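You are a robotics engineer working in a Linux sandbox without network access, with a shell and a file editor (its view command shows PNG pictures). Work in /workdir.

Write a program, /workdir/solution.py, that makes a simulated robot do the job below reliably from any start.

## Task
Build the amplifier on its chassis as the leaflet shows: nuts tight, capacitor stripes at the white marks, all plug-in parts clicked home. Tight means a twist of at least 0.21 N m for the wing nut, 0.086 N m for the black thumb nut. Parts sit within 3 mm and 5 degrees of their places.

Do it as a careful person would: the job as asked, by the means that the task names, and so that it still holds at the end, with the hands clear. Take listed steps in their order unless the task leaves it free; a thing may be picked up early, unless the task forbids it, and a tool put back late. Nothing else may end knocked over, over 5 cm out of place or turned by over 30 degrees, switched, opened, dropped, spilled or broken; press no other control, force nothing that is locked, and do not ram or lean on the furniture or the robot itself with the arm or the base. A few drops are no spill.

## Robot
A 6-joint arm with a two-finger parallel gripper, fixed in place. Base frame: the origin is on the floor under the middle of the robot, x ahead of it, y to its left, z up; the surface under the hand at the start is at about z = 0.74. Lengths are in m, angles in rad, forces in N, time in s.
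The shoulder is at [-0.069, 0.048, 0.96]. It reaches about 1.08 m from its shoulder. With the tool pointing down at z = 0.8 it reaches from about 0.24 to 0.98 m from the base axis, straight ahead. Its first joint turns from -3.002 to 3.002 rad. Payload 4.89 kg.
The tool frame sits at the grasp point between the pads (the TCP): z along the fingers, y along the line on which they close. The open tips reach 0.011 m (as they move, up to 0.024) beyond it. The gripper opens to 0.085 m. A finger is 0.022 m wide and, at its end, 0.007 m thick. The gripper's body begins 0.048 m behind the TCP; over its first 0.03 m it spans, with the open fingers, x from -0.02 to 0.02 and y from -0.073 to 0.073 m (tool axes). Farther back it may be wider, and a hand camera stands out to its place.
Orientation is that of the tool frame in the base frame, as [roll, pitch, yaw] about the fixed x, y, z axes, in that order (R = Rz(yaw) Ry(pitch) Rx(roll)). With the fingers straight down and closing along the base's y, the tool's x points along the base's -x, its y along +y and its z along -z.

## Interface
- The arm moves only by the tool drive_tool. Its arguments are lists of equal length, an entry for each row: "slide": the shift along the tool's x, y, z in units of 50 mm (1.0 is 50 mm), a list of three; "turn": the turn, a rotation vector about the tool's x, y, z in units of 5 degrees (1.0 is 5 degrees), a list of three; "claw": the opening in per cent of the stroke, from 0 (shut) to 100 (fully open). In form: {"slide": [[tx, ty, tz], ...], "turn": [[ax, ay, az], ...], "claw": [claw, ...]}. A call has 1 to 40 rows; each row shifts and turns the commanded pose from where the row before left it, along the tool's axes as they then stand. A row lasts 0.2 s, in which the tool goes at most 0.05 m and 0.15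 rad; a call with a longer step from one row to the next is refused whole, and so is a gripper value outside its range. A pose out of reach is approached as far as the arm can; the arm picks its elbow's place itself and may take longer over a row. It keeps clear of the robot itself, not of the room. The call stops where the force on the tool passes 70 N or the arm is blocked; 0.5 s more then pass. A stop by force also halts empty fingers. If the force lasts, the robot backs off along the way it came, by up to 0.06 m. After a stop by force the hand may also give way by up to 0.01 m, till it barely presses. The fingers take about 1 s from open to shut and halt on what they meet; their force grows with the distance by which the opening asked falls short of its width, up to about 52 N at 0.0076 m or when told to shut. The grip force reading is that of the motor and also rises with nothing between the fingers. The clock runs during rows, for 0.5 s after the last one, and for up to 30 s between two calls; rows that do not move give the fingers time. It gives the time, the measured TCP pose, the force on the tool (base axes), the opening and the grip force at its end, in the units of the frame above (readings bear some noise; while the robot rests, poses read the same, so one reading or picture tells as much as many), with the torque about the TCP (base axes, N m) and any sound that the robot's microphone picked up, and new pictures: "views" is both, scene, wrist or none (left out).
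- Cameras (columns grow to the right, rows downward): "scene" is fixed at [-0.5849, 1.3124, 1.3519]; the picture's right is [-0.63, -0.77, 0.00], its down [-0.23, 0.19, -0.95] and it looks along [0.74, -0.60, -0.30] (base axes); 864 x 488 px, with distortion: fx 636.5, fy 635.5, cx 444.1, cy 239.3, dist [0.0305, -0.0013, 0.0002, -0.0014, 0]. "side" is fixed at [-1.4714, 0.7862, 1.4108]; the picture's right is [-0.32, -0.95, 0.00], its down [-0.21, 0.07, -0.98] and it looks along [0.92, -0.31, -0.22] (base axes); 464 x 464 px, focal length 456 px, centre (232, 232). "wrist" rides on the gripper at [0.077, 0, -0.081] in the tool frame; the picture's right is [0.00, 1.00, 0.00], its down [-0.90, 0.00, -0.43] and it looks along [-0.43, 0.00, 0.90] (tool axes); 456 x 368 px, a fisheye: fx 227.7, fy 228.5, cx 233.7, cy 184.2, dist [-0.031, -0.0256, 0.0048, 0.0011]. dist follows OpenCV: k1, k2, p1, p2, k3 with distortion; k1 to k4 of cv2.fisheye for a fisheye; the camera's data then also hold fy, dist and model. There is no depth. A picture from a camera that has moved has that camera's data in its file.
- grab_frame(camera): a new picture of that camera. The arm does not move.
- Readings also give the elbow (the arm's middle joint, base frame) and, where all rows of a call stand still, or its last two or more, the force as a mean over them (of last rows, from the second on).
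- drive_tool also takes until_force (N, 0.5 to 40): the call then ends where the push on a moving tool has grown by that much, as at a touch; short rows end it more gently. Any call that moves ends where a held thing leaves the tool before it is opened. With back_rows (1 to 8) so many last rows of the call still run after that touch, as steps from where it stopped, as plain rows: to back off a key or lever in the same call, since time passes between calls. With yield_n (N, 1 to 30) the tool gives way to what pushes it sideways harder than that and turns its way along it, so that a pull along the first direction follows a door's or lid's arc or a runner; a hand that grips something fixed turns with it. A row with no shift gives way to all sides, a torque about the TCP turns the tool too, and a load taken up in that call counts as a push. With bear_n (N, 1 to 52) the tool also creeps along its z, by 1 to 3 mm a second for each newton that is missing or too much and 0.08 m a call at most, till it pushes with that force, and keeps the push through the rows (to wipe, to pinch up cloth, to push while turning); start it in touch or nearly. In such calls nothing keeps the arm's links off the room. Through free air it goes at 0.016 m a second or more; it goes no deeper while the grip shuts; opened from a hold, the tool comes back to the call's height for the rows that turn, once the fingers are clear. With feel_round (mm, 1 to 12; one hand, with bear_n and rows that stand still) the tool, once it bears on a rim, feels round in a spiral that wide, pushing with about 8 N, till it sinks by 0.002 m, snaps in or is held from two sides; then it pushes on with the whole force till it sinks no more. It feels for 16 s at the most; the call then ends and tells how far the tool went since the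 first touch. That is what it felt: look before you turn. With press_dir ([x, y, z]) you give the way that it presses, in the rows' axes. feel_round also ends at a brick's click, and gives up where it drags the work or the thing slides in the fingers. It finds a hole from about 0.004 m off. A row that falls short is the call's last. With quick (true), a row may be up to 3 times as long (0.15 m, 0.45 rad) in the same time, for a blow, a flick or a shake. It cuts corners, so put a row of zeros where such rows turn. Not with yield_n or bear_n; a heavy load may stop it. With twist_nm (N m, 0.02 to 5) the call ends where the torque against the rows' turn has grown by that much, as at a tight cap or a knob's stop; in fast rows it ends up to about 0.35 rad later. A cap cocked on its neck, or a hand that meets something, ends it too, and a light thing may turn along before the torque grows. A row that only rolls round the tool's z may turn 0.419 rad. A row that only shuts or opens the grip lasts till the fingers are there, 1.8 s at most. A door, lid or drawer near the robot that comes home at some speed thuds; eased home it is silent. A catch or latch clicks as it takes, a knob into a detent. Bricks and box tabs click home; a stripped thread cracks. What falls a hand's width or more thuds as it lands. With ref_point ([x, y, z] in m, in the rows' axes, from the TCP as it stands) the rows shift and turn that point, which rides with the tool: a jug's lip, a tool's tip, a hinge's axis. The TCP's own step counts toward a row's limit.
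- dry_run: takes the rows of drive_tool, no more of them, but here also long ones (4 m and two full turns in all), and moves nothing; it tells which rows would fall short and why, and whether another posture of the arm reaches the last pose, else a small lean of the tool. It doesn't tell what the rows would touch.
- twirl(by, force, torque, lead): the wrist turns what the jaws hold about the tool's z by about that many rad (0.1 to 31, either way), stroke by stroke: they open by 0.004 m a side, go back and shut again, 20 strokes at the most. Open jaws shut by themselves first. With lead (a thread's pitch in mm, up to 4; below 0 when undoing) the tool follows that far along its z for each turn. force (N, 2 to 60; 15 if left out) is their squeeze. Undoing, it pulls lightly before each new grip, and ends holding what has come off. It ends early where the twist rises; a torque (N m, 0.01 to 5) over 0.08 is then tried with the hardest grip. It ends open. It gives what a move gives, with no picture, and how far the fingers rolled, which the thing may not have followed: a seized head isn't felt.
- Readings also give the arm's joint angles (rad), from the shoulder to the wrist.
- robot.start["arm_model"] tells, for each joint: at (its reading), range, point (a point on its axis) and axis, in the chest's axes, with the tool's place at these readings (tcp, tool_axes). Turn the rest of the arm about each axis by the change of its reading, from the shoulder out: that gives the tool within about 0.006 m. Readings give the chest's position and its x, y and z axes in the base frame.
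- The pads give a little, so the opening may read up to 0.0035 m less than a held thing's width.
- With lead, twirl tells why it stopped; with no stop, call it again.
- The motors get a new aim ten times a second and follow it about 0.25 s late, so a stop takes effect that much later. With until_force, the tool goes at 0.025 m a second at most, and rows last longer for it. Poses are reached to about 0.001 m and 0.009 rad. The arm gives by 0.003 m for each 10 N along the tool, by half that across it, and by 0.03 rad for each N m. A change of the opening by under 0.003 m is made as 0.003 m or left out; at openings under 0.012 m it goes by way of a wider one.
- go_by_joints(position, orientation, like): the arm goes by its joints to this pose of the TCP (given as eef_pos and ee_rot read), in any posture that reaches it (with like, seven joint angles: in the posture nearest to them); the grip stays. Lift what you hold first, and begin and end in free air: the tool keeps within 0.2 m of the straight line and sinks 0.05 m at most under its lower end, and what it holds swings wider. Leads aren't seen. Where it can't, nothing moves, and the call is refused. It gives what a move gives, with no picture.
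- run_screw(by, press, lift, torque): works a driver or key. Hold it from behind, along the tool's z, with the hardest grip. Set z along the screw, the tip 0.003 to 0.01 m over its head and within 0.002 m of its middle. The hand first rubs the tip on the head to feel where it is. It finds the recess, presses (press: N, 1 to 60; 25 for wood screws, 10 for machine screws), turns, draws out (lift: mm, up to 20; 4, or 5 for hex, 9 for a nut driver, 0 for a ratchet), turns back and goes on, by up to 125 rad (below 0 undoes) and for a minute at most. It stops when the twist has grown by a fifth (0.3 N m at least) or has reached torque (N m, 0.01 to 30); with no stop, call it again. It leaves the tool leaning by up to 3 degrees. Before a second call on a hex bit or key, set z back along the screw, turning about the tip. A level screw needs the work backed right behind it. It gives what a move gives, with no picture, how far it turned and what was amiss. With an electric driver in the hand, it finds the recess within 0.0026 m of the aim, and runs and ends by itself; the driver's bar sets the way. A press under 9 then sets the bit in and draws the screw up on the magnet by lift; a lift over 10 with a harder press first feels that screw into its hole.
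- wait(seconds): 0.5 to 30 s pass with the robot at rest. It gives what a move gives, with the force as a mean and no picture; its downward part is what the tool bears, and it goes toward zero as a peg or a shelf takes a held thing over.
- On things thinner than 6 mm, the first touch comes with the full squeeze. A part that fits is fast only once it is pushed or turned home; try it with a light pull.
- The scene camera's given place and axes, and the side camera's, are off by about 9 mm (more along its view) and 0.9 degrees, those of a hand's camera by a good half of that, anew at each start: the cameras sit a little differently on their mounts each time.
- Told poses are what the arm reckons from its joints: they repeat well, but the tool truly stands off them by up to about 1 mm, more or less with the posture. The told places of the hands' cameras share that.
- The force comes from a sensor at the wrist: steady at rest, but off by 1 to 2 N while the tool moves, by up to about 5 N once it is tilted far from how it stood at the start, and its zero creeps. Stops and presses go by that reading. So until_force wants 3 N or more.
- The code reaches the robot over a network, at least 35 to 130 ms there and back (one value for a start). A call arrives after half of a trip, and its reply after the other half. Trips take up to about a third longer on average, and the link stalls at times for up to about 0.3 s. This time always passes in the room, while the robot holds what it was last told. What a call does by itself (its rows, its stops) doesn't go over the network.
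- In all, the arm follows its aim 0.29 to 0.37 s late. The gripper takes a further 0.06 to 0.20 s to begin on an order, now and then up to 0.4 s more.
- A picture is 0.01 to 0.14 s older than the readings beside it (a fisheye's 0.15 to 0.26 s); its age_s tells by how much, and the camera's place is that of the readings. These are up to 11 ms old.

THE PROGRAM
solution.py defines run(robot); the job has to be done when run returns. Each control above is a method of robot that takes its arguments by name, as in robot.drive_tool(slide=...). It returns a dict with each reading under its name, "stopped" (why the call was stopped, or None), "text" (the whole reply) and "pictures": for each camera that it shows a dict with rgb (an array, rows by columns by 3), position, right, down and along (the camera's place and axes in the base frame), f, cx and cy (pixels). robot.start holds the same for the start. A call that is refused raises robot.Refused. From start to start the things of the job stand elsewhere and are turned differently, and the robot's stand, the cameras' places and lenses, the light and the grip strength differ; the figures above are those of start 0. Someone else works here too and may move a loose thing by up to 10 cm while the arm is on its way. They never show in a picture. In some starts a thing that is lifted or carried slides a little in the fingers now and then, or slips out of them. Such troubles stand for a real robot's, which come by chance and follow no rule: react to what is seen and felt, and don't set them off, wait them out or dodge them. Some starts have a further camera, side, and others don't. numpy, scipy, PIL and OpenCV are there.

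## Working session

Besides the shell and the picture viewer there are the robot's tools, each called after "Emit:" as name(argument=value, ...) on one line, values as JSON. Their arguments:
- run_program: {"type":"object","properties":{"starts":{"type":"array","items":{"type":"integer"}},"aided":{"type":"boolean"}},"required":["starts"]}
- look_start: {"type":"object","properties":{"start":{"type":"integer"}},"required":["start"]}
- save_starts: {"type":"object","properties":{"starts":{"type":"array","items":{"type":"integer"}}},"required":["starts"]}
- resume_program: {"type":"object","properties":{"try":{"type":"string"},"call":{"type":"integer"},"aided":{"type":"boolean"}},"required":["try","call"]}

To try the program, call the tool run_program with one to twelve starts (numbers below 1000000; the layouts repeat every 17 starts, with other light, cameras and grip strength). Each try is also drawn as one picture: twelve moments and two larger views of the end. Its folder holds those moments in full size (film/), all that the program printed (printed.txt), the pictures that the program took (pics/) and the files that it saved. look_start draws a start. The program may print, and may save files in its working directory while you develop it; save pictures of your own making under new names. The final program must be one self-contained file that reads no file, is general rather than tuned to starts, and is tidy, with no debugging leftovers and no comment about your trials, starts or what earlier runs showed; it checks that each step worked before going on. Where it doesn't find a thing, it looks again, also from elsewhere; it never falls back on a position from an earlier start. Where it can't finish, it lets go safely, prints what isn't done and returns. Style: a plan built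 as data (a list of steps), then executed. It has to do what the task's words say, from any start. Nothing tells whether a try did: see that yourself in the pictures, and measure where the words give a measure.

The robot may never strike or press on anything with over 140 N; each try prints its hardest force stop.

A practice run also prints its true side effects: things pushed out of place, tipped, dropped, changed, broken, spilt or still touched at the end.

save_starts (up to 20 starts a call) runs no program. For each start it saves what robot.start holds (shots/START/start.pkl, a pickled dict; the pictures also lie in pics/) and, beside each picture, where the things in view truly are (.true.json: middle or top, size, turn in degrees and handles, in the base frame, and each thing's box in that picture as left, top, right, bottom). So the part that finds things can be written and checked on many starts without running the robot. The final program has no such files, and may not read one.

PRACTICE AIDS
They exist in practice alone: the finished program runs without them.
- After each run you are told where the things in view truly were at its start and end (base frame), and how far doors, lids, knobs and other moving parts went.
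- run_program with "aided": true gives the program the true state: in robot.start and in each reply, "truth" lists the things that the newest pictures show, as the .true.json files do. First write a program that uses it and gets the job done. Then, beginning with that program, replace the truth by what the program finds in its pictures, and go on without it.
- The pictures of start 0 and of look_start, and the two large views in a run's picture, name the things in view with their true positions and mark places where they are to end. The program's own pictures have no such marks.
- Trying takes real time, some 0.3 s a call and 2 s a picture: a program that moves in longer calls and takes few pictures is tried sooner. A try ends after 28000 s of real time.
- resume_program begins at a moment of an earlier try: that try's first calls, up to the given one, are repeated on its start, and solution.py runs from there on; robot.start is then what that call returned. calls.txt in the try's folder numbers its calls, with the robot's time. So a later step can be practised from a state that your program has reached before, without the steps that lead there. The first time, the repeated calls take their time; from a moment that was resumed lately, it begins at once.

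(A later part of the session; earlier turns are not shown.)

```bash
cd /workdir && cat dev/lib.py dev/exp.py solution.py dev/m_board.py dev/m_parts.py
```

```text
"""loads the source parts into one namespace"""
import glob as _g, pickle, sys, os, time, json
for _f in sorted(_g.glob('/workdir/src/p*.py')):
    exec(compile(open(_f).read(),_f,'exec'))
np.set_printoptions(precision=4,suppress=True,linewidth=170)
def loadv(f,lens,gap=0.085):
    d=pickle.load(open(f,'rb')); v=View(d['pic'],lens,d.get('gap',gap)); v.d=d; v.name=os.path.basename(f)[:-4]; return v
def grid(T,k):
    T=list(T); h=max(t.shape[0] for t in T); w=max(t.shape[1] for t in T)
    T=[np.pad(t,((0,h-t.shape[0]),(0,w-t.shape[1]),(0,0))) for t in T]
    while len(T)%k: T.append(T[0]*0)
    return np.vstack([np.hstack(T[i:i+k]) for i in range(0,len(T),k)])
def overlay(v,solids,pose,around=(),size=420,gamma=.75,box=None,label=None,dots=True):
    e=Edges(v,solids,pose,around,spacing=1.3)
    px=e.pixels if len(e.pixels) else v.pixels(place_of(pose))[None]
    c=(px.min(0)+px.max(0))/2; h=(px.max(0)-px.min(0)).max()/2+10
    if box is not None: c,h=box
    k=size/(2*h); M=np.array([[k,0,size/2-k*c[0]],[0,k,size/2-k*c[1]]])
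    im=cv2.warpAffine(v.raw[...,::-1].copy(),M,(size,size),flags=cv2.INTER_CUBIC)
    im=(255*(im/255.)**gamma).astype(np.uint8)
    if len(e.pixels) and dots:
        s=e.support(np.zeros(len(e.pixels)))
        for p,q in zip(e.pixels,s):
            cv2.circle(im,tuple(int(a) for a in np.rint((M@np.r_[p,1])*8)),6,(0,255,0) if q>.2 else (0,255,255) if q>-.2 else (255,0,255),-1,cv2.LINE_AA,3)
    cv2.putText(im,f'{label or getattr(v,"name","")} {e.score():.2f}',(3,14),0,.5,(255,255,255),1,cv2.LINE_AA)
    return im
def save(name,im): cv2.imwrite(f'/workdir/pics/{name}.png',im)
def fitdims(build,dims,views,pose,lens,fixed=(),cam=False,posedof=(1,1,0,0,0,1),iters=((2,4),(1,3),(1,2),(1,2)),perview=0.0003,around=(),sig=2.0):
    """dims: dict of mm values. Fits dims, pose and optionally the mount."""
    names=[k for k in dims if k not in fixed]; dims=dict(dims); nv=len(views); off=np.zeros((nv,3))
    for scale,reach in iters:
        S=build(**dims); E=[];J=[]
        pert=[build(**{**dims,k:dims[k]+1e-4}) for k in names]
        for vi,v in enumerate(views):
            P=shift(*off[vi])@pose
            e=Edges(v,S,P,around,scale=scale,reach=reach,spacing=3.137); 
            if not len(e.points): continue
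            C=inverse(v.pose)@P; eye=carry(inverse(P),v.eye); cols=[]
            for Sp in pert:
                pts=np.vstack([s.edges(eye,e.step)[0] for s in Sp if s.sharp])
                if len(pts)!=len(e.all_points): cols.append(np.zeros(len(e.points))); continue
                cols.append(((v.project(carry(C,pts[e.kept]))-e.pixels)*e.across).sum(1)/1e-4)
            for a in np.eye(6): cols.append(e.predicted(inverse(v.pose)@turned_about(shift(*a[:3]*1e-6)@P,place_of(P),a[3:]*1e-6))/1e-6)
            for a in np.eye(6): cols.append(e.predicted(inverse(v.pose@nudge(a*1e-6))@P)/1e-6)
            B=np.zeros((len(e.points),3*nv))
            for k in range(3): B[:,3*vi+k]=cols[len(names)+k]
            E.append(e); J.append(np.c_[np.array(cols).T,B])
        lee=np.r_[np.full(len(names),sig),np.array(posedof)*[.01,.01,.01,.1,.1,.1]+1e-9,(np.array([.005]*3+[.02]*3) if cam else np.full(6,1e-9)),np.full(3*nv,perview+1e-9)]
        x=np.zeros(len(lee)); JJ=np.vstack(J); x0=np.r_[np.zeros(len(names)+12),off.ravel()]
        for slack in (2,1.2,.8,.5,.4,.4):
            F=[e.matches(j@x,slack) for e,j in zip(E,J)]
            r=(np.concatenate([f[0] for f in F])-JJ@x); w=np.concatenate([f[1] for f in F])/(1+(r/slack/scale)**2)/(.6*scale)**2
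            N=JJ.T@(JJ*w[:,None])+np.diag(lee**-2.); x=x+np.linalg.solve(N,JJ.T@(w*r)-(x+x0)/lee**2)
        n=len(names)
        for k,d in zip(names,x): dims[k]+=d
        pose=turned_about(shift(*x[n:n+3])@pose,place_of(pose)+x[n:n+3],x[n+3:n+6]); lens.error=lens.error@nudge(x[n+6:n+12]); off+=x[n+12:].reshape(-1,3)
    sd=np.sqrt(np.diag(np.linalg.inv(N)))
    print('rms',np.sqrt((w*r*r).sum()/w.sum()).round(3),'score',np.mean([e.score() for e in E]).round(2),'pose',as_six(pose),'mount',as_six(lens.error),'off sd mm',off.std(0)*1000)
    print(', '.join(f'{k}={dims[k]:.2f}'+(f'(±{s:.1f})' if s>.15 else '') for k,s in zip(names,sd)))
    return dims,pose,off
def ortho(v,pose,hx,hy,res,z=0):
    Xg,Yg=np.meshgrid(np.arange(-hx,hx,res),-np.arange(-hy,hy,res)-res*0)
    m=v.pixels(carry(pose,np.stack([Xg,Yg,Xg*0+z],-1))).astype(np.float32)
    return cv2.remap(v.raw[...,::-1].copy(),m[...,0],m[...,1],cv2.INTER_CUBIC)
def G(d): return type('o',(),d)
from lib import *
def keep(v,name,**k):
    pic=dict(rgb=v.raw,position=place_of(v.told),right=v.told[:3,0],down=v.told[:3,1],along=v.told[:3,2],f=v.focal[0],fy=v.focal[1],cx=v.centre[0],cy=v.centre[1],dist=v.bend[3::-1])
    pickle.dump(dict(pic=pic,gap=v.gap,**k),open(name+'.pkl','wb'))
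def go(a,P,rest=2,**k):
    if a.kinematics.joints(P) is None: print('unreachable',place_of(P)); return False
    return a.follow(a.kinematics.between(a.aim,P),rest=rest,**k)
def over(pt,h,yaw,lean=0,back=0.0):
    "camera h above pt"
    P=pointing_down([0,0,0],yaw,lean); return shift(*(np.array(pt)+[0,0,h]-back*np.array([np.cos(yaw),np.sin(yaw),0])-carry(P,place_of(CAMERA_IN_TOOL))))@P
def find_chassis(a):
    a.follow([shift(0,0,HIGH-a.pose[2,3])@a.pose])
    for az in (35,-15,80,-60):
        go(a,pointing_down([.06+.5*np.cos(az*DEG),.5*np.sin(az*DEG),HIGH],az*DEG)); v=a.look()
        for g in chassis_guesses(v):
            az2=heading(place_of(g)); go(a,over(place_of(g),.4,az2,0,.08)); v2=a.look()
            for g2 in chassis_guesses(v2):
                P,s=fit_chassis(v2,g2); print('chassis',az,as_six(P),s)
                if s>.2: return P,v2
def calibrate(a,C,v0):
    yaw=heading(C[:3,1]); V=[v0]
    for x,y,h,dy,lean in ((0,-.02,.2,0,0),(.07,0,.17,1.5,0),(-.07,0,.17,-1.5,0),(0,-.13,.15,0,.5),(0.0,0,.19,2.2,-.3),(0,0,.19,-2.2,-.3)):
        P=over(carry(C,[x,y,0]),h,yaw+dy,lean,.03)
        if go(a,P): V.append(a.look())
    C,=fit_lens(a.lens,[(V,CHASSIS,C)]); print('mount',as_six(a.lens.error),'chassis',as_six(C),[round(Edges(v,CHASSIS,C).score(),2) for v in V])
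    return C,V
import sys; sys.path.insert(0,'/workdir/dev')
from exp import *
def run(robot):
    a=Arm(robot); C,v=find_chassis(a); C,V=calibrate(a,C,v)
    for i,v in enumerate(V): keep(v,f'cal{i}')
    pickle.dump((C,a.lens.error),open('cal.pkl','wb'))
    a.follow([shift(0,0,1.0-a.pose[2,3])@a.pose])
    truth={}
    for i,(x,y) in enumerate([(-.4,-.15),(-.15,-.17),(.1,-.17),(.35,-.17),(.55,-.15),(.5,.08),(.3,.08),(0,0.02),(-.35,.05)]):
        p=carry(C,[x,y,0]); P=over(p,.33,heading(C[:3,1]))
        while a.kinematics.joints(P) is None and length(p[:2])>.5: p[:2]*=.98; P=over(p,.33,heading(C[:3,1]))
        if go(a,P):
            o=robot.grab_frame(camera='wrist'); keep(View(o['pictures']['wrist'],a.lens,a.gap),f'sv{i}')
            for t in o['truth']: truth[(t['name'],tuple(t['centre']))]=t
    pickle.dump(list(truth.values()),open('truth.pkl','wb')); print(len(truth))
from lib import *
r='/workdir/runs/005_start0/'
lens=Lens(); V=[loadv(f,lens) for f in sorted(_g.glob(r+'b_*.pkl'))] if 0 else None
import glob
V=[loadv(f,lens) for f in sorted(glob.glob(r+'b_*.pkl'))]
def build(**d):
    g=type('o',(),d); t=g.t
    S=[Solid('green',(g.L,g.W),(0,t))]
    S+=[Solid('bench',g.hd,(t-.02,t+.02),(sx*g.hx,sy*g.hy)) for sx in(-1,1) for sy in(-1,1)]
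    for y in (g.cy1,g.cy2):
        S+=[Solid('black',g.co,(t,g.ch),(g.cx,y),bore=g.ci),Solid('white',(g.mw,g.ml),(t,g.mh),(g.mx,y))]
    S+=[Solid('steel',(g.kw,g.kl),(t,g.kh),(g.kx,g.ky))]
    S+=[Solid('black',(g.rw,g.rl),(t,g.rh),(g.rx,g.ry),bore=(g.riw,g.ril))]
    S+=[Solid('black',(g.fw,g.fl),(t,g.fh),(g.fx,g.fy))]
    S+=[Solid('steel',(g.pw,g.pl),(g.fh,g.ph),(g.fx+sx*g.px,g.fy+sy*g.py+k*g.pd)) for sx in(-1,1) for sy in(-1,1) for k in (-1,1)]
    S+=[Solid('white',(g.sw,g.sl),(t,g.sh),(x,g.sy),bore=(g.siw,g.sil)) for x in (g.sx1,g.sx2)]
    S+=[Solid('white',(g.tw,g.tl),(t,g.th),(x,g.ty),bore=(g.tiw,g.til)) for x in (g.tx1,g.tx2)]
    return S
dims=dict(L=210,W=140,t=2,hd=5,hx=96,hy=61,cx=-15,cy1=40,cy2=-40,co=32,ci=26,ch=9,mw=5,ml=10,mh=9,mx=3,kw=21,kl=14,kh=26,kx=-15,ky=0,rw=36,rl=20,rh=8,rx=-66,ry=29,riw=30,ril=14,
 fw=39,fl=39,fh=5,fx=-66,fy=-30,pw=6,pl=2,ph=14,px=13,py=11,pd=4.2,sw=9,sl=47,sh=11,sx1=31,sx2=69,sy=30,siw=3,sil=41,tw=15,tl=29,th=9,tx1=23,tx2=74,ty=-34,tiw=9,til=23)
pose=shift(.842,.391,.74)@turn(-62.5*DEG*Z)
t0=time.time()
_,pose,_=fitdims(build,dims,V,pose,lens,fixed=list(dims),cam=True,iters=((3,5),(2,4),(2,3)),perview=0)
print(time.time()-t0)
dims,pose,off=fitdims(build,dims,V,pose,lens,cam=True,iters=((1.5,3),(1,3),(1,3),(1,2),(1,2)),fixed=('t',),posedof=(1,1,1,0,0,1))
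print(np.c_[off*1000].round(2))
pickle.dump((dims,pose,lens.error),open('board0.pkl','wb'))
k=[i for i,v in enumerate(V) if v.name in('b_2','b_t0','b_13','b_t2')]
save('a',grid([overlay(V[i],build(**dims),shift(*off[i])@pose,size=900) for i in k],2))
from lib import *
import glob
r='/workdir/runs/004_start0/'
lens=Lens(); lens.error=pickle.load(open('board0.pkl','rb'))[2]
def views(k): return [loadv(f,lens) for f in sorted(glob.glob(r+k+'_*.pkl'))]
I=[]
def do(k,build,dims,xy,base,fixed=(),posedof=(1,1,0,0,0,1),yaws=np.arange(0,360,10),show=(1,)):
    V=views(k); S=build(**dims); best=[]
    for y in yaws:
        P=shift(*xy,.7403)@turn(y*DEG*Z)@base
        best.append((sum(Edges(v,S,P,scale=2,reach=3,spacing=2).best_slide()[1] for v in V[:3]),y))
    best.sort(reverse=True); print('==',k,np.round(best[:4],2).tolist())
    P=shift(*xy,.7403)@turn(best[0][1]*DEG*Z)@base
    _,P,_=fitdims(build,dims,V,P,lens,fixed=list(dims),iters=((2,4),),posedof=posedof,perview=0)
    dims,P,off=fitdims(build,dims,V,P,lens,fixed=fixed,iters=((1.5,3),(1,3),(1,2),(1,2)),posedof=posedof,perview=.0001,sig=1)
    for i in show: I.append(overlay(V[i],build(**dims),shift(*off[i])@P))
E=np.eye(4)
def pad(**d): g=G(d); return [Solid('black',g.D,(g.z-4,g.z),bore=g.b)]
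do('pad',pad,dict(D=56,z=24,b=6),(.188,.711),E,yaws=[0],posedof=(1,1,0,0,0,0))
def disc(**d): g=G(d); return [Solid('steel',g.D,(g.z-4,g.z),bore=g.b)]
do('disc',disc,dict(D=48,z=24,b=6),(.249,.772),E,yaws=[0],posedof=(1,1,0,0,0,0))
def ring(**d): g=G(d); return [Solid('orange',g.D,(g.z0,g.z1),bore=10),Solid('black',g.c,(0,g.z),bore=g.b)]
do('ring',ring,dict(D=58,z0=3,z1=27,c=25,z=30,b=7),(.245,.638),E,yaws=[0],posedof=(1,1,0,0,0,0))
def knob(**d): g=G(d); return [Solid('orange',g.D,(0,g.z1)),Solid('orange',g.d,(g.z1,g.z))]
do('oknob',knob,dict(D=16,z1=13,d=15,z=16),(.656,.368),E,yaws=[0],posedof=(1,1,0,0,0,0))
def knob(**d): g=G(d); return [Solid('grey',g.D,(0,g.z1)),Solid('grey',g.d,(g.z1,g.z))]
do('knob',knob,dict(D=16,z1=13,d=15,z=16),(.508,.158),E,yaws=[0],posedof=(1,1,0,0,0,0))
def cover(**d): g=G(d); return [Solid('yellow',(g.L,g.W),(0,g.z))]
do('cover',cover,dict(L=45,W=45,z=19),(.662,.101),E,yaws=np.arange(0,90,8))
def nut(**d): g=G(d); return [Solid('black',g.d,(0,g.z1),bore=4),Solid('black',g.D,(g.z1,g.z),bore=4)]
do('nut1',nut,dict(d=9,z1=8,D=16,z=20),(.174,.502),shift(0,0,.008)@turn(-90*DEG*Y)@shift(0,0,-.01),show=(1,2))
do('nut2',nut,dict(d=9,z1=8,D=16,z=20),(.165,.828),shift(0,0,.008)@turn(-90*DEG*Y)@shift(0,0,-.01))
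def relay(**d): g=G(d); return [Solid('black',(g.L,g.W),(0,g.z1)),Solid('blue',(g.L,g.W),(g.z1,g.z))]
do('relay',relay,dict(L=29,W=13,z1=3.5,z=27),(.267,.927),shift(0,0,.0065)@turn(90*DEG*X)@shift(0,0,-.0135),fixed=('W',))
def cap(**d): g=G(d); return [Solid('navy',g.D,(0,g.z)),Solid('white',(2,g.w),(g.s0,g.s1),(g.sx,0)),Solid('steel',g.t,(g.z-1,g.z+.1))]
do('cap2',cap,dict(D=25,z=40,w=7,s0=1.5,s1=40,sx=11.6,t=20),(.765,.268),shift(0,0,.0125)@turn(-90*DEG*Y)@shift(0,0,-.02),show=(0,1,2,3))
def wing(**d):
    g=G(d); w=np.array([(5,g.a),(g.bx,g.bz),(g.cx,g.cz),(g.dx,g.dz),(5,g.e)])
    return [Solid('steel',g.D,(0,g.z),bore=4),Solid('steel',w[::-1,::-1],(-g.t,g.t),axis=1),Solid('steel',(w*[-1,1])[:,::-1],(-g.t,g.t),axis=1)]
do('wing',wing,dict(D=12,z=9,a=2,bx=15,bz=8,cx=16,cz=16,dx=10,dz=15,e=8,t=1),(.322,.713),shift(0,0,.006)@turn(90*DEG*X)@shift(0,0,-.008),show=(0,3))
def card(**d):
    g=G(d); return [Solid('yellow',(g.t,g.tw),(0,g.z1)),Solid('red',(g.t,g.W),(g.z1,g.z)),Solid('steel',(g.k,g.kw),(g.k0,g.k1),(g.t/2+g.k/2,0))]
do('card1',card,dict(t=1.8,tw=40,z1=8,W=50,z=44,k=13,kw=42,k0=14,k1=42),(.336,.428),shift(0,0,.001)@turn(-90*DEG*Y)@shift(0,0,-.022),fixed=('t',),show=(0,2))
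def ctrl(**d):
    g=G(d); S=[Solid('blue',(g.L,g.W),(g.z-2,g.z)),Solid('yellow',(g.yw,g.yl),(g.z,g.yh),(g.yx,g.yy))]
    for x in (g.x1,g.x2,g.x3): S+=[Solid('grey',(g.pw,g.pw),(g.z,g.ph),(x,g.py)),Solid('steel',g.sd,(g.ph,g.sh),(x,g.py))]
    return S
do('ctrl',ctrl,dict(L=80,W=30,z=11,yw=6,yl=20,yh=21,yx=-35,yy=0,x1=-20,x2=5,x3=30,pw=13,ph=18,py=0,sd=6,sh=31),(.298,.273),E,show=(0,1,3))
save('a',grid(I,5))
```

Emit:
run_program(starts=[1,2,4,5,6,7,8,9], aided=true)

```text
start 1: the program crashed; ended at 29 s after 11 calls; force stops 0; side effects: none; picture: runs/009_start1/film.png
truly, at the start (base frame, m): rubber pad middle [0.301, 0.594, 0.762], turned -54.0 degrees; ring transformer middle [0.352, 0.395, 0.755], turned -1.0 degrees; clamp disc middle [0.371, 0.645, 0.762], turned -54.0 degrees; green main board middle [0.985, 0.293, 0.753], turned 98.0 degrees; wing nut middle [0.439, 0.622, 0.746], turned 25.0 degrees; black thumb nut middle [0.286, 0.523, 0.748], turned -171.0 degrees; black thumb nut middle [0.188, 0.499, 0.748], turned -159.0 degrees; white ceramic fuse middle [0.726, 0.066, 0.753], turned -48.0 degrees; white ceramic fuse middle [0.75, 0.087, 0.753], turned -48.0 degrees; yellow fuse cover middle [0.556, 0.229, 0.749], turned 11.0 degrees; blue relay middle [0.371, 0.539, 0.746], turned 98.0 degrees; striped capacitor middle [0.768, 0.152, 0.752], turned 40.0 degrees; striped capacitor middle [0.784, 0.216, 0.752], turned -96.0 degrees; red amplifier card middle [0.727, 0.266, 0.747], turned 141.0 degrees; red amplifier card middle [0.477, 0.274, 0.747], turned 97.0 degrees; blue control board middle [0.612, -0.007, 0.755], turned -30.0 degrees
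truly, at the end (base frame, m): rubber pad middle [0.301, 0.594, 0.762], turned -54.0 degrees; ring transformer middle [0.352, 0.395, 0.755], turned -1.0 degrees; clamp disc middle [0.371, 0.645, 0.762], turned -54.0 degrees; green main board middle [0.985, 0.293, 0.753], turned 98.0 degrees; wing nut middle [0.439, 0.622, 0.746], turned 25.0 degrees; black thumb nut middle [0.286, 0.523, 0.748], turned -171.0 degrees; black thumb nut middle [0.188, 0.499, 0.748], turned -159.0 degrees; white ceramic fuse middle [0.726, 0.066, 0.753], turned -48.0 degrees; white ceramic fuse middle [0.75, 0.087, 0.753], turned -48.0 degrees; yellow fuse cover middle [0.556, 0.229, 0.749], turned 11.0 degrees; blue relay middle [0.371, 0.539, 0.746], turned 98.0 degrees; striped capacitor middle [0.768, 0.152, 0.752], turned 40.0 degrees; striped capacitor middle [0.784, 0.216, 0.752], turned -96.0 degrees; red amplifier card middle [0.727, 0.266, 0.747], turned 141.0 degrees; red amplifier card middle [0.477, 0.274, 0.747], turned 97.0 degrees; blue control board middle [0.612, -0.007, 0.755], turned -30.0 degrees
Traceback (most recent call last):
  File "solution.py", line 4, in run
    a=Arm(robot); C,v=find_chassis(a); C,V=calibrate(a,C,v)
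                  ^^^
TypeError: cannot unpack non-iterable NoneType object

start 2: the program crashed; ended at 30 s after 11 calls; force stops 0; side effects: none; picture: runs/009_start2/film.png
truly, at the start (base frame, m): rubber pad middle [0.339, 0.521, 0.762], turned -24.0 degrees; ring transformer middle [0.306, 0.374, 0.755], turned -64.0 degrees; clamp disc middle [0.374, 0.599, 0.762], turned -24.0 degrees; green main board middle [0.936, 0.368, 0.753], turned 166.0 degrees; wing nut middle [0.462, 0.641, 0.746], turned 99.0 degrees; black thumb nut middle [0.249, 0.459, 0.748], turned -46.0 degrees; black thumb nut middle [0.243, 0.522, 0.748], turned 9.0 degrees; yellow fuse cover middle [0.88, 0.181, 0.749], turned 69.0 degrees; blue relay middle [0.288, 0.671, 0.746], turned -2.0 degrees; striped capacitor middle [0.569, -0.028, 0.752], turned 135.0 degrees; striped capacitor middle [0.805, 0.243, 0.76], turned -116.0 degrees; red amplifier card middle [0.407, 0.275, 0.747], turned 64.0 degrees; red amplifier card middle [0.788, 0.089, 0.747], turned 126.0 degrees; blue control board middle [0.725, 0.23, 0.755], turned -69.0 degrees; grey ribbed knob middle [0.854, 0.113, 0.748], turned -167.0 degrees; grey ribbed knob middle [0.919, 0.055, 0.748], turned 167.0 degrees
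truly, at the end (base frame, m): rubber pad middle [0.339, 0.521, 0.762], turned -24.0 degrees; ring transformer middle [0.306, 0.374, 0.755], turned -64.0 degrees; clamp disc middle [0.374, 0.599, 0.762], turned -24.0 degrees; green main board middle [0.936, 0.368, 0.753], turned 166.0 degrees; wing nut middle [0.462, 0.641, 0.746], turned 99.0 degrees; black thumb nut middle [0.249, 0.459, 0.748], turned -46.0 degrees; black thumb nut middle [0.243, 0.522, 0.748], turned 9.0 degrees; white ceramic fuse middle [0.84, -0.006, 0.753], turned -27.0 degrees; white ceramic fuse middle [0.855, 0.023, 0.753], turned -27.0 degrees; yellow fuse cover middle [0.88, 0.181, 0.749], turned 69.0 degrees; blue relay middle [0.288, 0.671, 0.746], turned -2.0 degrees; striped capacitor middle [0.569, -0.028, 0.752], turned 135.0 degrees; striped capacitor middle [0.805, 0.243, 0.76], turned -116.0 degrees; red amplifier card middle [0.407, 0.275, 0.747], turned 64.0 degrees; red amplifier card middle [0.788, 0.089, 0.747], turned 126.0 degrees; blue control board middle [0.725, 0.23, 0.755], turned -69.0 degrees
Traceback (most recent call last):
  File "solution.py", line 4, in run
    a=Arm(robot); C,v=find_chassis(a); C,V=calibrate(a,C,v)
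                  ^^^
TypeError: cannot unpack non-iterable NoneType object

start 4: the program ran to its end; ended at 67 s after 36 calls; force stops 0; side effects: none; picture: runs/009_start4/film.png
truly, at the start (base frame, m): rubber pad middle [0.274, 0.678, 0.762], turned -25.0 degrees; ring transformer middle [0.203, 0.608, 0.755], turned 113.0 degrees; clamp disc middle [0.31, 0.756, 0.762], turned -25.0 degrees; green main board middle [0.956, 0.499, 0.753], turned 10.0 degrees; wing nut middle [0.284, 0.834, 0.746], turned 4.0 degrees; black thumb nut middle [0.096, 0.652, 0.748], turned -140.0 degrees; black thumb nut middle [0.144, 0.723, 0.748], turned 135.0 degrees; yellow fuse cover middle [0.888, 0.202, 0.749], turned -19.0 degrees; blue relay middle [0.32, 0.623, 0.746], turned -147.0 degrees; striped capacitor middle [0.816, 0.33, 0.76], turned 8.0 degrees; striped capacitor middle [0.767, 0.293, 0.76], turned -80.0 degrees; red amplifier card middle [0.384, 0.494, 0.747], turned 174.0 degrees; red amplifier card middle [0.701, 0.317, 0.75], turned 42.0 degrees; blue control board middle [0.741, 0.391, 0.755], turned -35.0 degrees; grey ribbed knob middle [0.431, 0.219, 0.748], turned 91.0 degrees; grey ribbed knob middle [0.551, 0.252, 0.748], turned -53.0 degrees
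truly, at the end (base frame, m): rubber pad middle [0.274, 0.678, 0.762], turned -25.0 degrees; ring transformer middle [0.203, 0.608, 0.755], turned 113.0 degrees; clamp disc middle [0.31, 0.756, 0.762], turned -25.0 degrees; green main board middle [0.956, 0.499, 0.753], turned 10.0 degrees; wing nut middle [0.284, 0.834, 0.746], turned 4.0 degrees; black thumb nut middle [0.096, 0.652, 0.748], turned -140.0 degrees; black thumb nut middle [0.144, 0.723, 0.748], turned 135.0 degrees; yellow fuse cover middle [0.888, 0.202, 0.749], turned -19.0 degrees; blue relay middle [0.32, 0.623, 0.746], turned -147.0 degrees; striped capacitor middle [0.816, 0.33, 0.76], turned 8.0 degrees; striped capacitor middle [0.767, 0.293, 0.76], turned -80.0 degrees; red amplifier card middle [0.384, 0.494, 0.747], turned 174.0 degrees; red amplifier card middle [0.701, 0.317, 0.75], turned 42.0 degrees; blue control board middle [0.741, 0.391, 0.755], turned -35.0 degrees; grey ribbed knob middle [0.431, 0.219, 0.748], turned 91.0 degrees; grey ribbed knob middle [0.551, 0.252, 0.748], turned -53.0 degrees
chassis 35 [ 0.5278  0.5241  0.74   -0.      0.     -0.776 ] 0.6180615741679341
mount [-0.     -0.0016 -0.0079  0.0002  0.0017  0.0106] chassis [ 0.5234  0.5226  0.7399 -0.0027  0.0003 -0.7849] [0.62, 0.69, 0.69, 0.66, 0.6, 0.72, 0.69]
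18

start 5: the program ran to its end; ended at 87 s after 44 calls; force stops 0; side effects: none; picture: runs/009_start5/film.png
truly, at the start (base frame, m): rubber pad middle [0.268, 0.56, 0.762], turned -41.0 degrees; ring transformer middle [0.177, 0.472, 0.755], turned -150.0 degrees; clamp disc middle [0.325, 0.625, 0.762], turned -41.0 degrees; green main board middle [0.901, 0.312, 0.753], turned 123.0 degrees; wing nut middle [0.545, 0.545, 0.746], turned 64.0 degrees; black thumb nut middle [0.09, 0.598, 0.748], turned -25.0 degrees; black thumb nut middle [0.211, 0.421, 0.748], turned -135.0 degrees; yellow fuse cover middle [0.721, -0.078, 0.749], turned 110.0 degrees; blue relay middle [0.42, 0.632, 0.746], turned 101.0 degrees; striped capacitor middle [0.709, 0.118, 0.752], turned 43.0 degrees; striped capacitor middle [0.838, 0.134, 0.752], turned -49.0 degrees; red amplifier card middle [0.84, -0.038, 0.747], turned -73.0 degrees; red amplifier card middle [0.728, 0.034, 0.747], turned 87.0 degrees; blue control board middle [0.445, 0.186, 0.755], turned -40.0 degrees; grey ribbed knob middle [0.561, 0.115, 0.748], turned 44.0 degrees; grey ribbed knob middle [0.468, 0.096, 0.748], turned -168.0 degrees
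truly, at the end (base frame, m): rubber pad middle [0.268, 0.56, 0.762], turned -41.0 degrees; ring transformer middle [0.177, 0.472, 0.755], turned -150.0 degrees; clamp disc middle [0.325, 0.625, 0.762], turned -41.0 degrees; green main board middle [0.901, 0.312, 0.753], turned 123.0 degrees; wing nut middle [0.545, 0.545, 0.746], turned 64.0 degrees; black thumb nut middle [0.09, 0.598, 0.748], turned -25.0 degrees; black thumb nut middle [0.211, 0.421, 0.748], turned -135.0 degrees; yellow fuse cover middle [0.721, -0.078, 0.749], turned 110.0 degrees; blue relay middle [0.42, 0.632, 0.746], turned 101.0 degrees; striped capacitor middle [0.709, 0.118, 0.752], turned 43.0 degrees; striped capacitor middle [0.838, 0.134, 0.752], turned -49.0 degrees; red amplifier card middle [0.84, -0.038, 0.747], turned -73.0 degrees; red amplifier card middle [0.728, 0.034, 0.747], turned 87.0 degrees; blue control board middle [0.445, 0.186, 0.755], turned -40.0 degrees; grey ribbed knob middle [0.561, 0.115, 0.748], turned 44.0 degrees; grey ribbed knob middle [0.468, 0.096, 0.748], turned -168.0 degrees
chassis 80 [ 0.5239  0.3798  0.74    0.      0.     -0.7908] 0.5647654112034989
mount [-0.0012  0.0015 -0.0062  0.0007  0.0084 -0.0026] chassis [ 0.5222  0.3812  0.7396 -0.0032 -0.0003 -0.7837] [0.57, 0.71, 0.7, 0.6, 0.56, 0.76, 0.72]
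18

start 6: the program ran to its end; ended at 87 s after 44 calls; force stops 0; side effects: none; picture: runs/009_start6/film.png
truly, at the start (base frame, m): rubber pad middle [0.283, 0.55, 0.762], turned -43.0 degrees; ring transformer middle [0.347, 0.223, 0.755], turned -62.0 degrees; clamp disc middle [0.342, 0.613, 0.762], turned -43.0 degrees; green main board middle [0.953, 0.202, 0.753], turned 36.0 degrees; wing nut middle [0.438, 0.542, 0.746], turned 54.0 degrees; black thumb nut middle [0.275, 0.432, 0.748], turned 148.0 degrees; black thumb nut middle [0.26, 0.63, 0.748], turned -56.0 degrees; yellow fuse cover middle [1.049, 0.034, 0.749], turned 12.0 degrees; blue relay middle [0.294, 0.365, 0.746], turned 59.0 degrees; striped capacitor middle [0.733, -0.091, 0.752], turned -112.0 degrees; striped capacitor middle [0.74, 0.06, 0.752], turned 67.0 degrees; red amplifier card middle [0.651, 0.027, 0.747], turned 54.0 degrees; red amplifier card middle [0.83, 0.062, 0.747], turned 73.0 degrees; blue control board middle [0.722, 0.202, 0.755], turned 128.0 degrees; grey ribbed knob middle [0.522, 0.102, 0.748], turned 146.0 degrees; grey ribbed knob middle [0.865, 0.482, 0.748], turned -132.0 degrees
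truly, at the end (base frame, m): rubber pad middle [0.283, 0.55, 0.762], turned -43.0 degrees; ring transformer middle [0.347, 0.223, 0.755], turned -62.0 degrees; clamp disc middle [0.342, 0.613, 0.762], turned -43.0 degrees; green main board middle [0.953, 0.202, 0.753], turned 36.0 degrees; wing nut middle [0.438, 0.542, 0.746], turned 54.0 degrees; black thumb nut middle [0.275, 0.432, 0.748], turned 148.0 degrees; black thumb nut middle [0.26, 0.63, 0.748], turned -56.0 degrees; yellow fuse cover middle [1.049, 0.034, 0.749], turned 12.0 degrees; blue relay middle [0.294, 0.365, 0.746], turned 59.0 degrees; striped capacitor middle [0.733, -0.091, 0.752], turned -112.0 degrees; striped capacitor middle [0.74, 0.06, 0.752], turned 67.0 degrees; red amplifier card middle [0.651, 0.027, 0.747], turned 54.0 degrees; red amplifier card middle [0.83, 0.062, 0.747], turned 73.0 degrees; blue control board middle [0.722, 0.202, 0.755], turned 128.0 degrees; grey ribbed knob middle [0.522, 0.102, 0.748], turned 146.0 degrees; orange ribbed knob middle [0.818, 0.249, 0.748], turned 89.0 degrees
chassis 35 [ 0.5966  0.3083  0.74   -0.     -0.     -0.7888] -0.2635927503259118
chassis -15 [ 0.6124  0.2916  0.74   -0.     -0.     -0.7889] -0.3308911671371928
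chassis 80 [ 0.5625  0.3428  0.74    0.     -0.     -0.7883] 0.8089615599858123
mount [ 0.0035  0.0022  0.0017  0.0117  0.0024 -0.0054] chassis [ 0.5585  0.3454  0.7399 -0.0014 -0.0002 -0.7837] [0.52, 0.69, 0.73, 0.62, 0.53, 0.75, 0.74]
18

start 7: the program ran to its end; ended at 71 s after 36 calls; force stops 0; side effects: none; picture: runs/009_start7/film.png
truly, at the start (base frame, m): rubber pad middle [0.198, 0.728, 0.762], turned -49.0 degrees; ring transformer middle [0.23, 0.638, 0.755], turned 131.0 degrees; clamp disc middle [0.263, 0.784, 0.762], turned -49.0 degrees; green main board middle [0.832, 0.457, 0.753], turned -106.0 degrees; wing nut middle [0.372, 0.769, 0.746], turned -34.0 degrees; black thumb nut middle [0.126, 0.504, 0.748], turned -163.0 degrees; black thumb nut middle [0.101, 0.739, 0.748], turned 63.0 degrees; yellow fuse cover middle [0.894, 0.154, 0.749], turned 165.0 degrees; blue relay middle [0.319, 0.728, 0.746], turned -157.0 degrees; striped capacitor middle [0.746, 0.212, 0.752], turned 111.0 degrees; striped capacitor middle [0.69, 0.296, 0.752], turned 28.0 degrees; red amplifier card middle [0.444, 0.344, 0.747], turned -153.0 degrees; red amplifier card middle [0.378, 0.393, 0.747], turned -62.0 degrees; blue control board middle [0.497, 0.167, 0.755], turned -170.0 degrees; grey ribbed knob middle [0.399, 0.252, 0.748], turned 157.0 degrees; grey ribbed knob middle [0.64, 0.415, 0.748], turned -166.0 degrees
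truly, at the end (base frame, m): rubber pad middle [0.198, 0.728, 0.762], turned -49.0 degrees; ring transformer middle [0.23, 0.638, 0.755], turned 131.0 degrees; clamp disc middle [0.263, 0.784, 0.762], turned -49.0 degrees; green main board middle [0.832, 0.457, 0.753], turned -106.0 degrees; wing nut middle [0.372, 0.769, 0.746], turned -34.0 degrees; black thumb nut middle [0.126, 0.504, 0.748], turned -163.0 degrees; black thumb nut middle [0.101, 0.739, 0.748], turned 63.0 degrees; yellow fuse cover middle [0.894, 0.154, 0.749], turned 165.0 degrees; blue relay middle [0.319, 0.728, 0.746], turned -157.0 degrees; striped capacitor middle [0.746, 0.212, 0.752], turned 111.0 degrees; striped capacitor middle [0.69, 0.296, 0.752], turned 28.0 degrees; red amplifier card middle [0.444, 0.344, 0.747], turned -153.0 degrees; red amplifier card middle [0.378, 0.393, 0.747], turned -62.0 degrees; blue control board middle [0.497, 0.167, 0.755], turned -170.0 degrees; grey ribbed knob middle [0.399, 0.252, 0.748], turned 157.0 degrees; grey ribbed knob middle [0.64, 0.415, 0.748], turned -166.0 degrees
chassis 35 [ 0.4567  0.5189  0.74   -0.     -0.     -0.7876] 0.8440572004371913
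mount [ 0.0022 -0.0043  0.0009 -0.0084  0.0093 -0.0017] chassis [ 0.4518  0.5223  0.7393 -0.0011  0.0027 -0.7845] [0.54, 0.74, 0.67, 0.58, 0.6, 0.65, 0.77]
18

start 8: the program ran to its end; ended at 70 s after 36 calls; force stops 0; side effects: none; picture: runs/009_start8/film.png
truly, at the start (base frame, m): rubber pad middle [0.313, 0.695, 0.762], turned -38.0 degrees; ring transformer middle [0.1, 0.587, 0.755], turned -149.0 degrees; clamp disc middle [0.366, 0.763, 0.762], turned -38.0 degrees; green main board middle [0.908, 0.396, 0.753], turned 29.0 degrees; wing nut middle [0.448, 0.712, 0.746], turned -170.0 degrees; black thumb nut middle [0.29, 0.569, 0.748], turned -86.0 degrees; black thumb nut middle [0.179, 0.646, 0.748], turned 42.0 degrees; yellow fuse cover middle [0.796, 0.129, 0.749], turned -62.0 degrees; blue relay middle [0.137, 0.706, 0.746], turned -141.0 degrees; striped capacitor middle [0.705, 0.199, 0.752], turned -68.0 degrees; striped capacitor middle [0.781, 0.286, 0.752], turned -112.0 degrees; red amplifier card middle [0.467, 0.348, 0.747], turned 28.0 degrees; red amplifier card middle [0.681, 0.24, 0.753], turned -30.0 degrees; blue control board middle [0.719, 0.443, 0.755], turned -46.0 degrees; grey ribbed knob middle [0.498, 0.214, 0.748], turned -112.0 degrees; grey ribbed knob middle [0.432, 0.179, 0.748], turned 0.0 degrees
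truly, at the end (base frame, m): rubber pad middle [0.313, 0.695, 0.762], turned -38.0 degrees; ring transformer middle [0.1, 0.587, 0.755], turned -149.0 degrees; clamp disc middle [0.366, 0.763, 0.762], turned -38.0 degrees; green main board middle [0.908, 0.396, 0.753], turned 29.0 degrees; wing nut middle [0.448, 0.712, 0.746], turned -170.0 degrees; black thumb nut middle [0.29, 0.569, 0.748], turned -86.0 degrees; black thumb nut middle [0.179, 0.646, 0.748], turned 42.0 degrees; yellow fuse cover middle [0.796, 0.129, 0.749], turned -62.0 degrees; blue relay middle [0.137, 0.706, 0.746], turned -141.0 degrees; striped capacitor middle [0.705, 0.199, 0.752], turned -68.0 degrees; striped capacitor middle [0.781, 0.286, 0.752], turned -112.0 degrees; red amplifier card middle [0.467, 0.348, 0.747], turned 28.0 degrees; blue control board middle [0.719, 0.443, 0.755], turned -46.0 degrees; orange ribbed knob middle [0.737, 0.155, 0.748], turned -11.0 degrees; disc rest middle [0.34, 0.729, 0.75], turned -38.0 degrees; burnt diaphragm middle [0.162, 0.94, 0.749], turned -85.0 degrees
chassis 35 [ 0.4828  0.4691  0.74   -0.     -0.     -0.7873] 0.6508401307353646
mount [ 0.0066  0.0024  0.0112 -0.0243  0.0061  0.0019] chassis [ 0.487   0.4869  0.7386 -0.0056  0.0018 -0.7893] [0.33, 0.52, 0.55, 0.48, 0.51, 0.65, 0.55]
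18

start 9: the program ran to its end; ended at 68 s after 36 calls; force stops 0; side effects: none; picture: runs/009_start9/film.png
truly, at the start (base frame, m): rubber pad middle [0.267, 0.622, 0.762], turned -41.0 degrees; ring transformer middle [0.368, 0.606, 0.755], turned -39.0 degrees; clamp disc middle [0.323, 0.688, 0.762], turned -41.0 degrees; green main board middle [0.858, 0.402, 0.753], turned 60.0 degrees; wing nut middle [0.424, 0.708, 0.746], turned 61.0 degrees; black thumb nut middle [0.167, 0.438, 0.748], turned -31.0 degrees; black thumb nut middle [0.235, 0.739, 0.748], turned -93.0 degrees; yellow fuse cover middle [0.475, 0.105, 0.749], turned 75.0 degrees; blue relay middle [0.127, 0.511, 0.746], turned -4.0 degrees; striped capacitor middle [0.768, 0.085, 0.752], turned 55.0 degrees; striped capacitor middle [0.754, 0.267, 0.752], turned -124.0 degrees; red amplifier card middle [0.963, 0.263, 0.747], turned -57.0 degrees; red amplifier card middle [0.528, 0.206, 0.747], turned 63.0 degrees; blue control board middle [0.437, 0.26, 0.755], turned -161.0 degrees; grey ribbed knob middle [0.725, 0.127, 0.748], turned -52.0 degrees; grey ribbed knob middle [0.819, -0.004, 0.748], turned 176.0 degrees
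truly, at the end (base frame, m): rubber pad middle [0.267, 0.622, 0.762], turned -41.0 degrees; ring transformer middle [0.368, 0.606, 0.755], turned -39.0 degrees; clamp disc middle [0.323, 0.688, 0.762], turned -41.0 degrees; green main board middle [0.858, 0.402, 0.753], turned 60.0 degrees; wing nut middle [0.424, 0.708, 0.746], turned 61.0 degrees; black thumb nut middle [0.167, 0.438, 0.748], turned -31.0 degrees; black thumb nut middle [0.235, 0.739, 0.748], turned -93.0 degrees; yellow fuse cover middle [0.475, 0.105, 0.749], turned 75.0 degrees; blue relay middle [0.127, 0.511, 0.746], turned -4.0 degrees; striped capacitor middle [0.768, 0.085, 0.752], turned 55.0 degrees; striped capacitor middle [0.754, 0.267, 0.752], turned -124.0 degrees; red amplifier card middle [0.963, 0.263, 0.747], turned -57.0 degrees; red amplifier card middle [0.528, 0.206, 0.747], turned 63.0 degrees; blue control board middle [0.437, 0.26, 0.755], turned -161.0 degrees; grey ribbed knob middle [0.725, 0.127, 0.748], turned -52.0 degrees; orange ribbed knob middle [0.69, 0.161, 0.748], turned -59.0 degrees
chassis 35 [ 0.5285  0.4478  0.74    0.     -0.     -0.7821] 0.8585222892050335
mount [ 0.0069 -0.      0.0011  0.0038 -0.0025  0.0025] chassis [ 0.5231  0.4519  0.7395 -0.0018  0.0011 -0.7873] [0.59, 0.74, 0.7, 0.62, 0.55, 0.78, 0.77]
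18
```

```bash
cd /workdir && ls runs/009_start1 runs/009_start1/pics && cat runs/009_start1/pics/*1_wrist.json | head -c 700; python -c "
import cv2,glob,numpy as np
T=[]
for s in (1,2):
    T.append(np.hstack([cv2.imread(f) for f in sorted(glob.glob(f'runs/009_start{s}/pics/*wrist.png'))[-4:]]))
cv2.imwrite('pics/a.png',np.vstack(T))"
```

```text
runs/009_start1:
calls.txt
film
film.png
pics
printed.txt
solution.py

runs/009_start1/pics:
000_scene.json
000_scene.png
000_side.json
000_side.png
000_wrist.json
000_wrist.png
003_wrist.json
003_wrist.png
006_wrist.json
006_wrist.png
009_wrist.json
009_wrist.png
011_wrist.json
011_wrist.png
014_wrist.json
014_wrist.png
{"position": [0.4973, 0.3775, 1.14], "right": [-0.6067, 0.7949, -0.0002], "down": [0.7179, 0.5479, 0.4296], "along": [0.3416, 0.2604, -0.9031], "f": 227.7, "cx": 233.7, "cy": 184.2, "fy": 228.5, "dist": [-0.031, -0.0256, 0.0048, 0.0011], "model": "fisheye", "age_s": 0.218}
```

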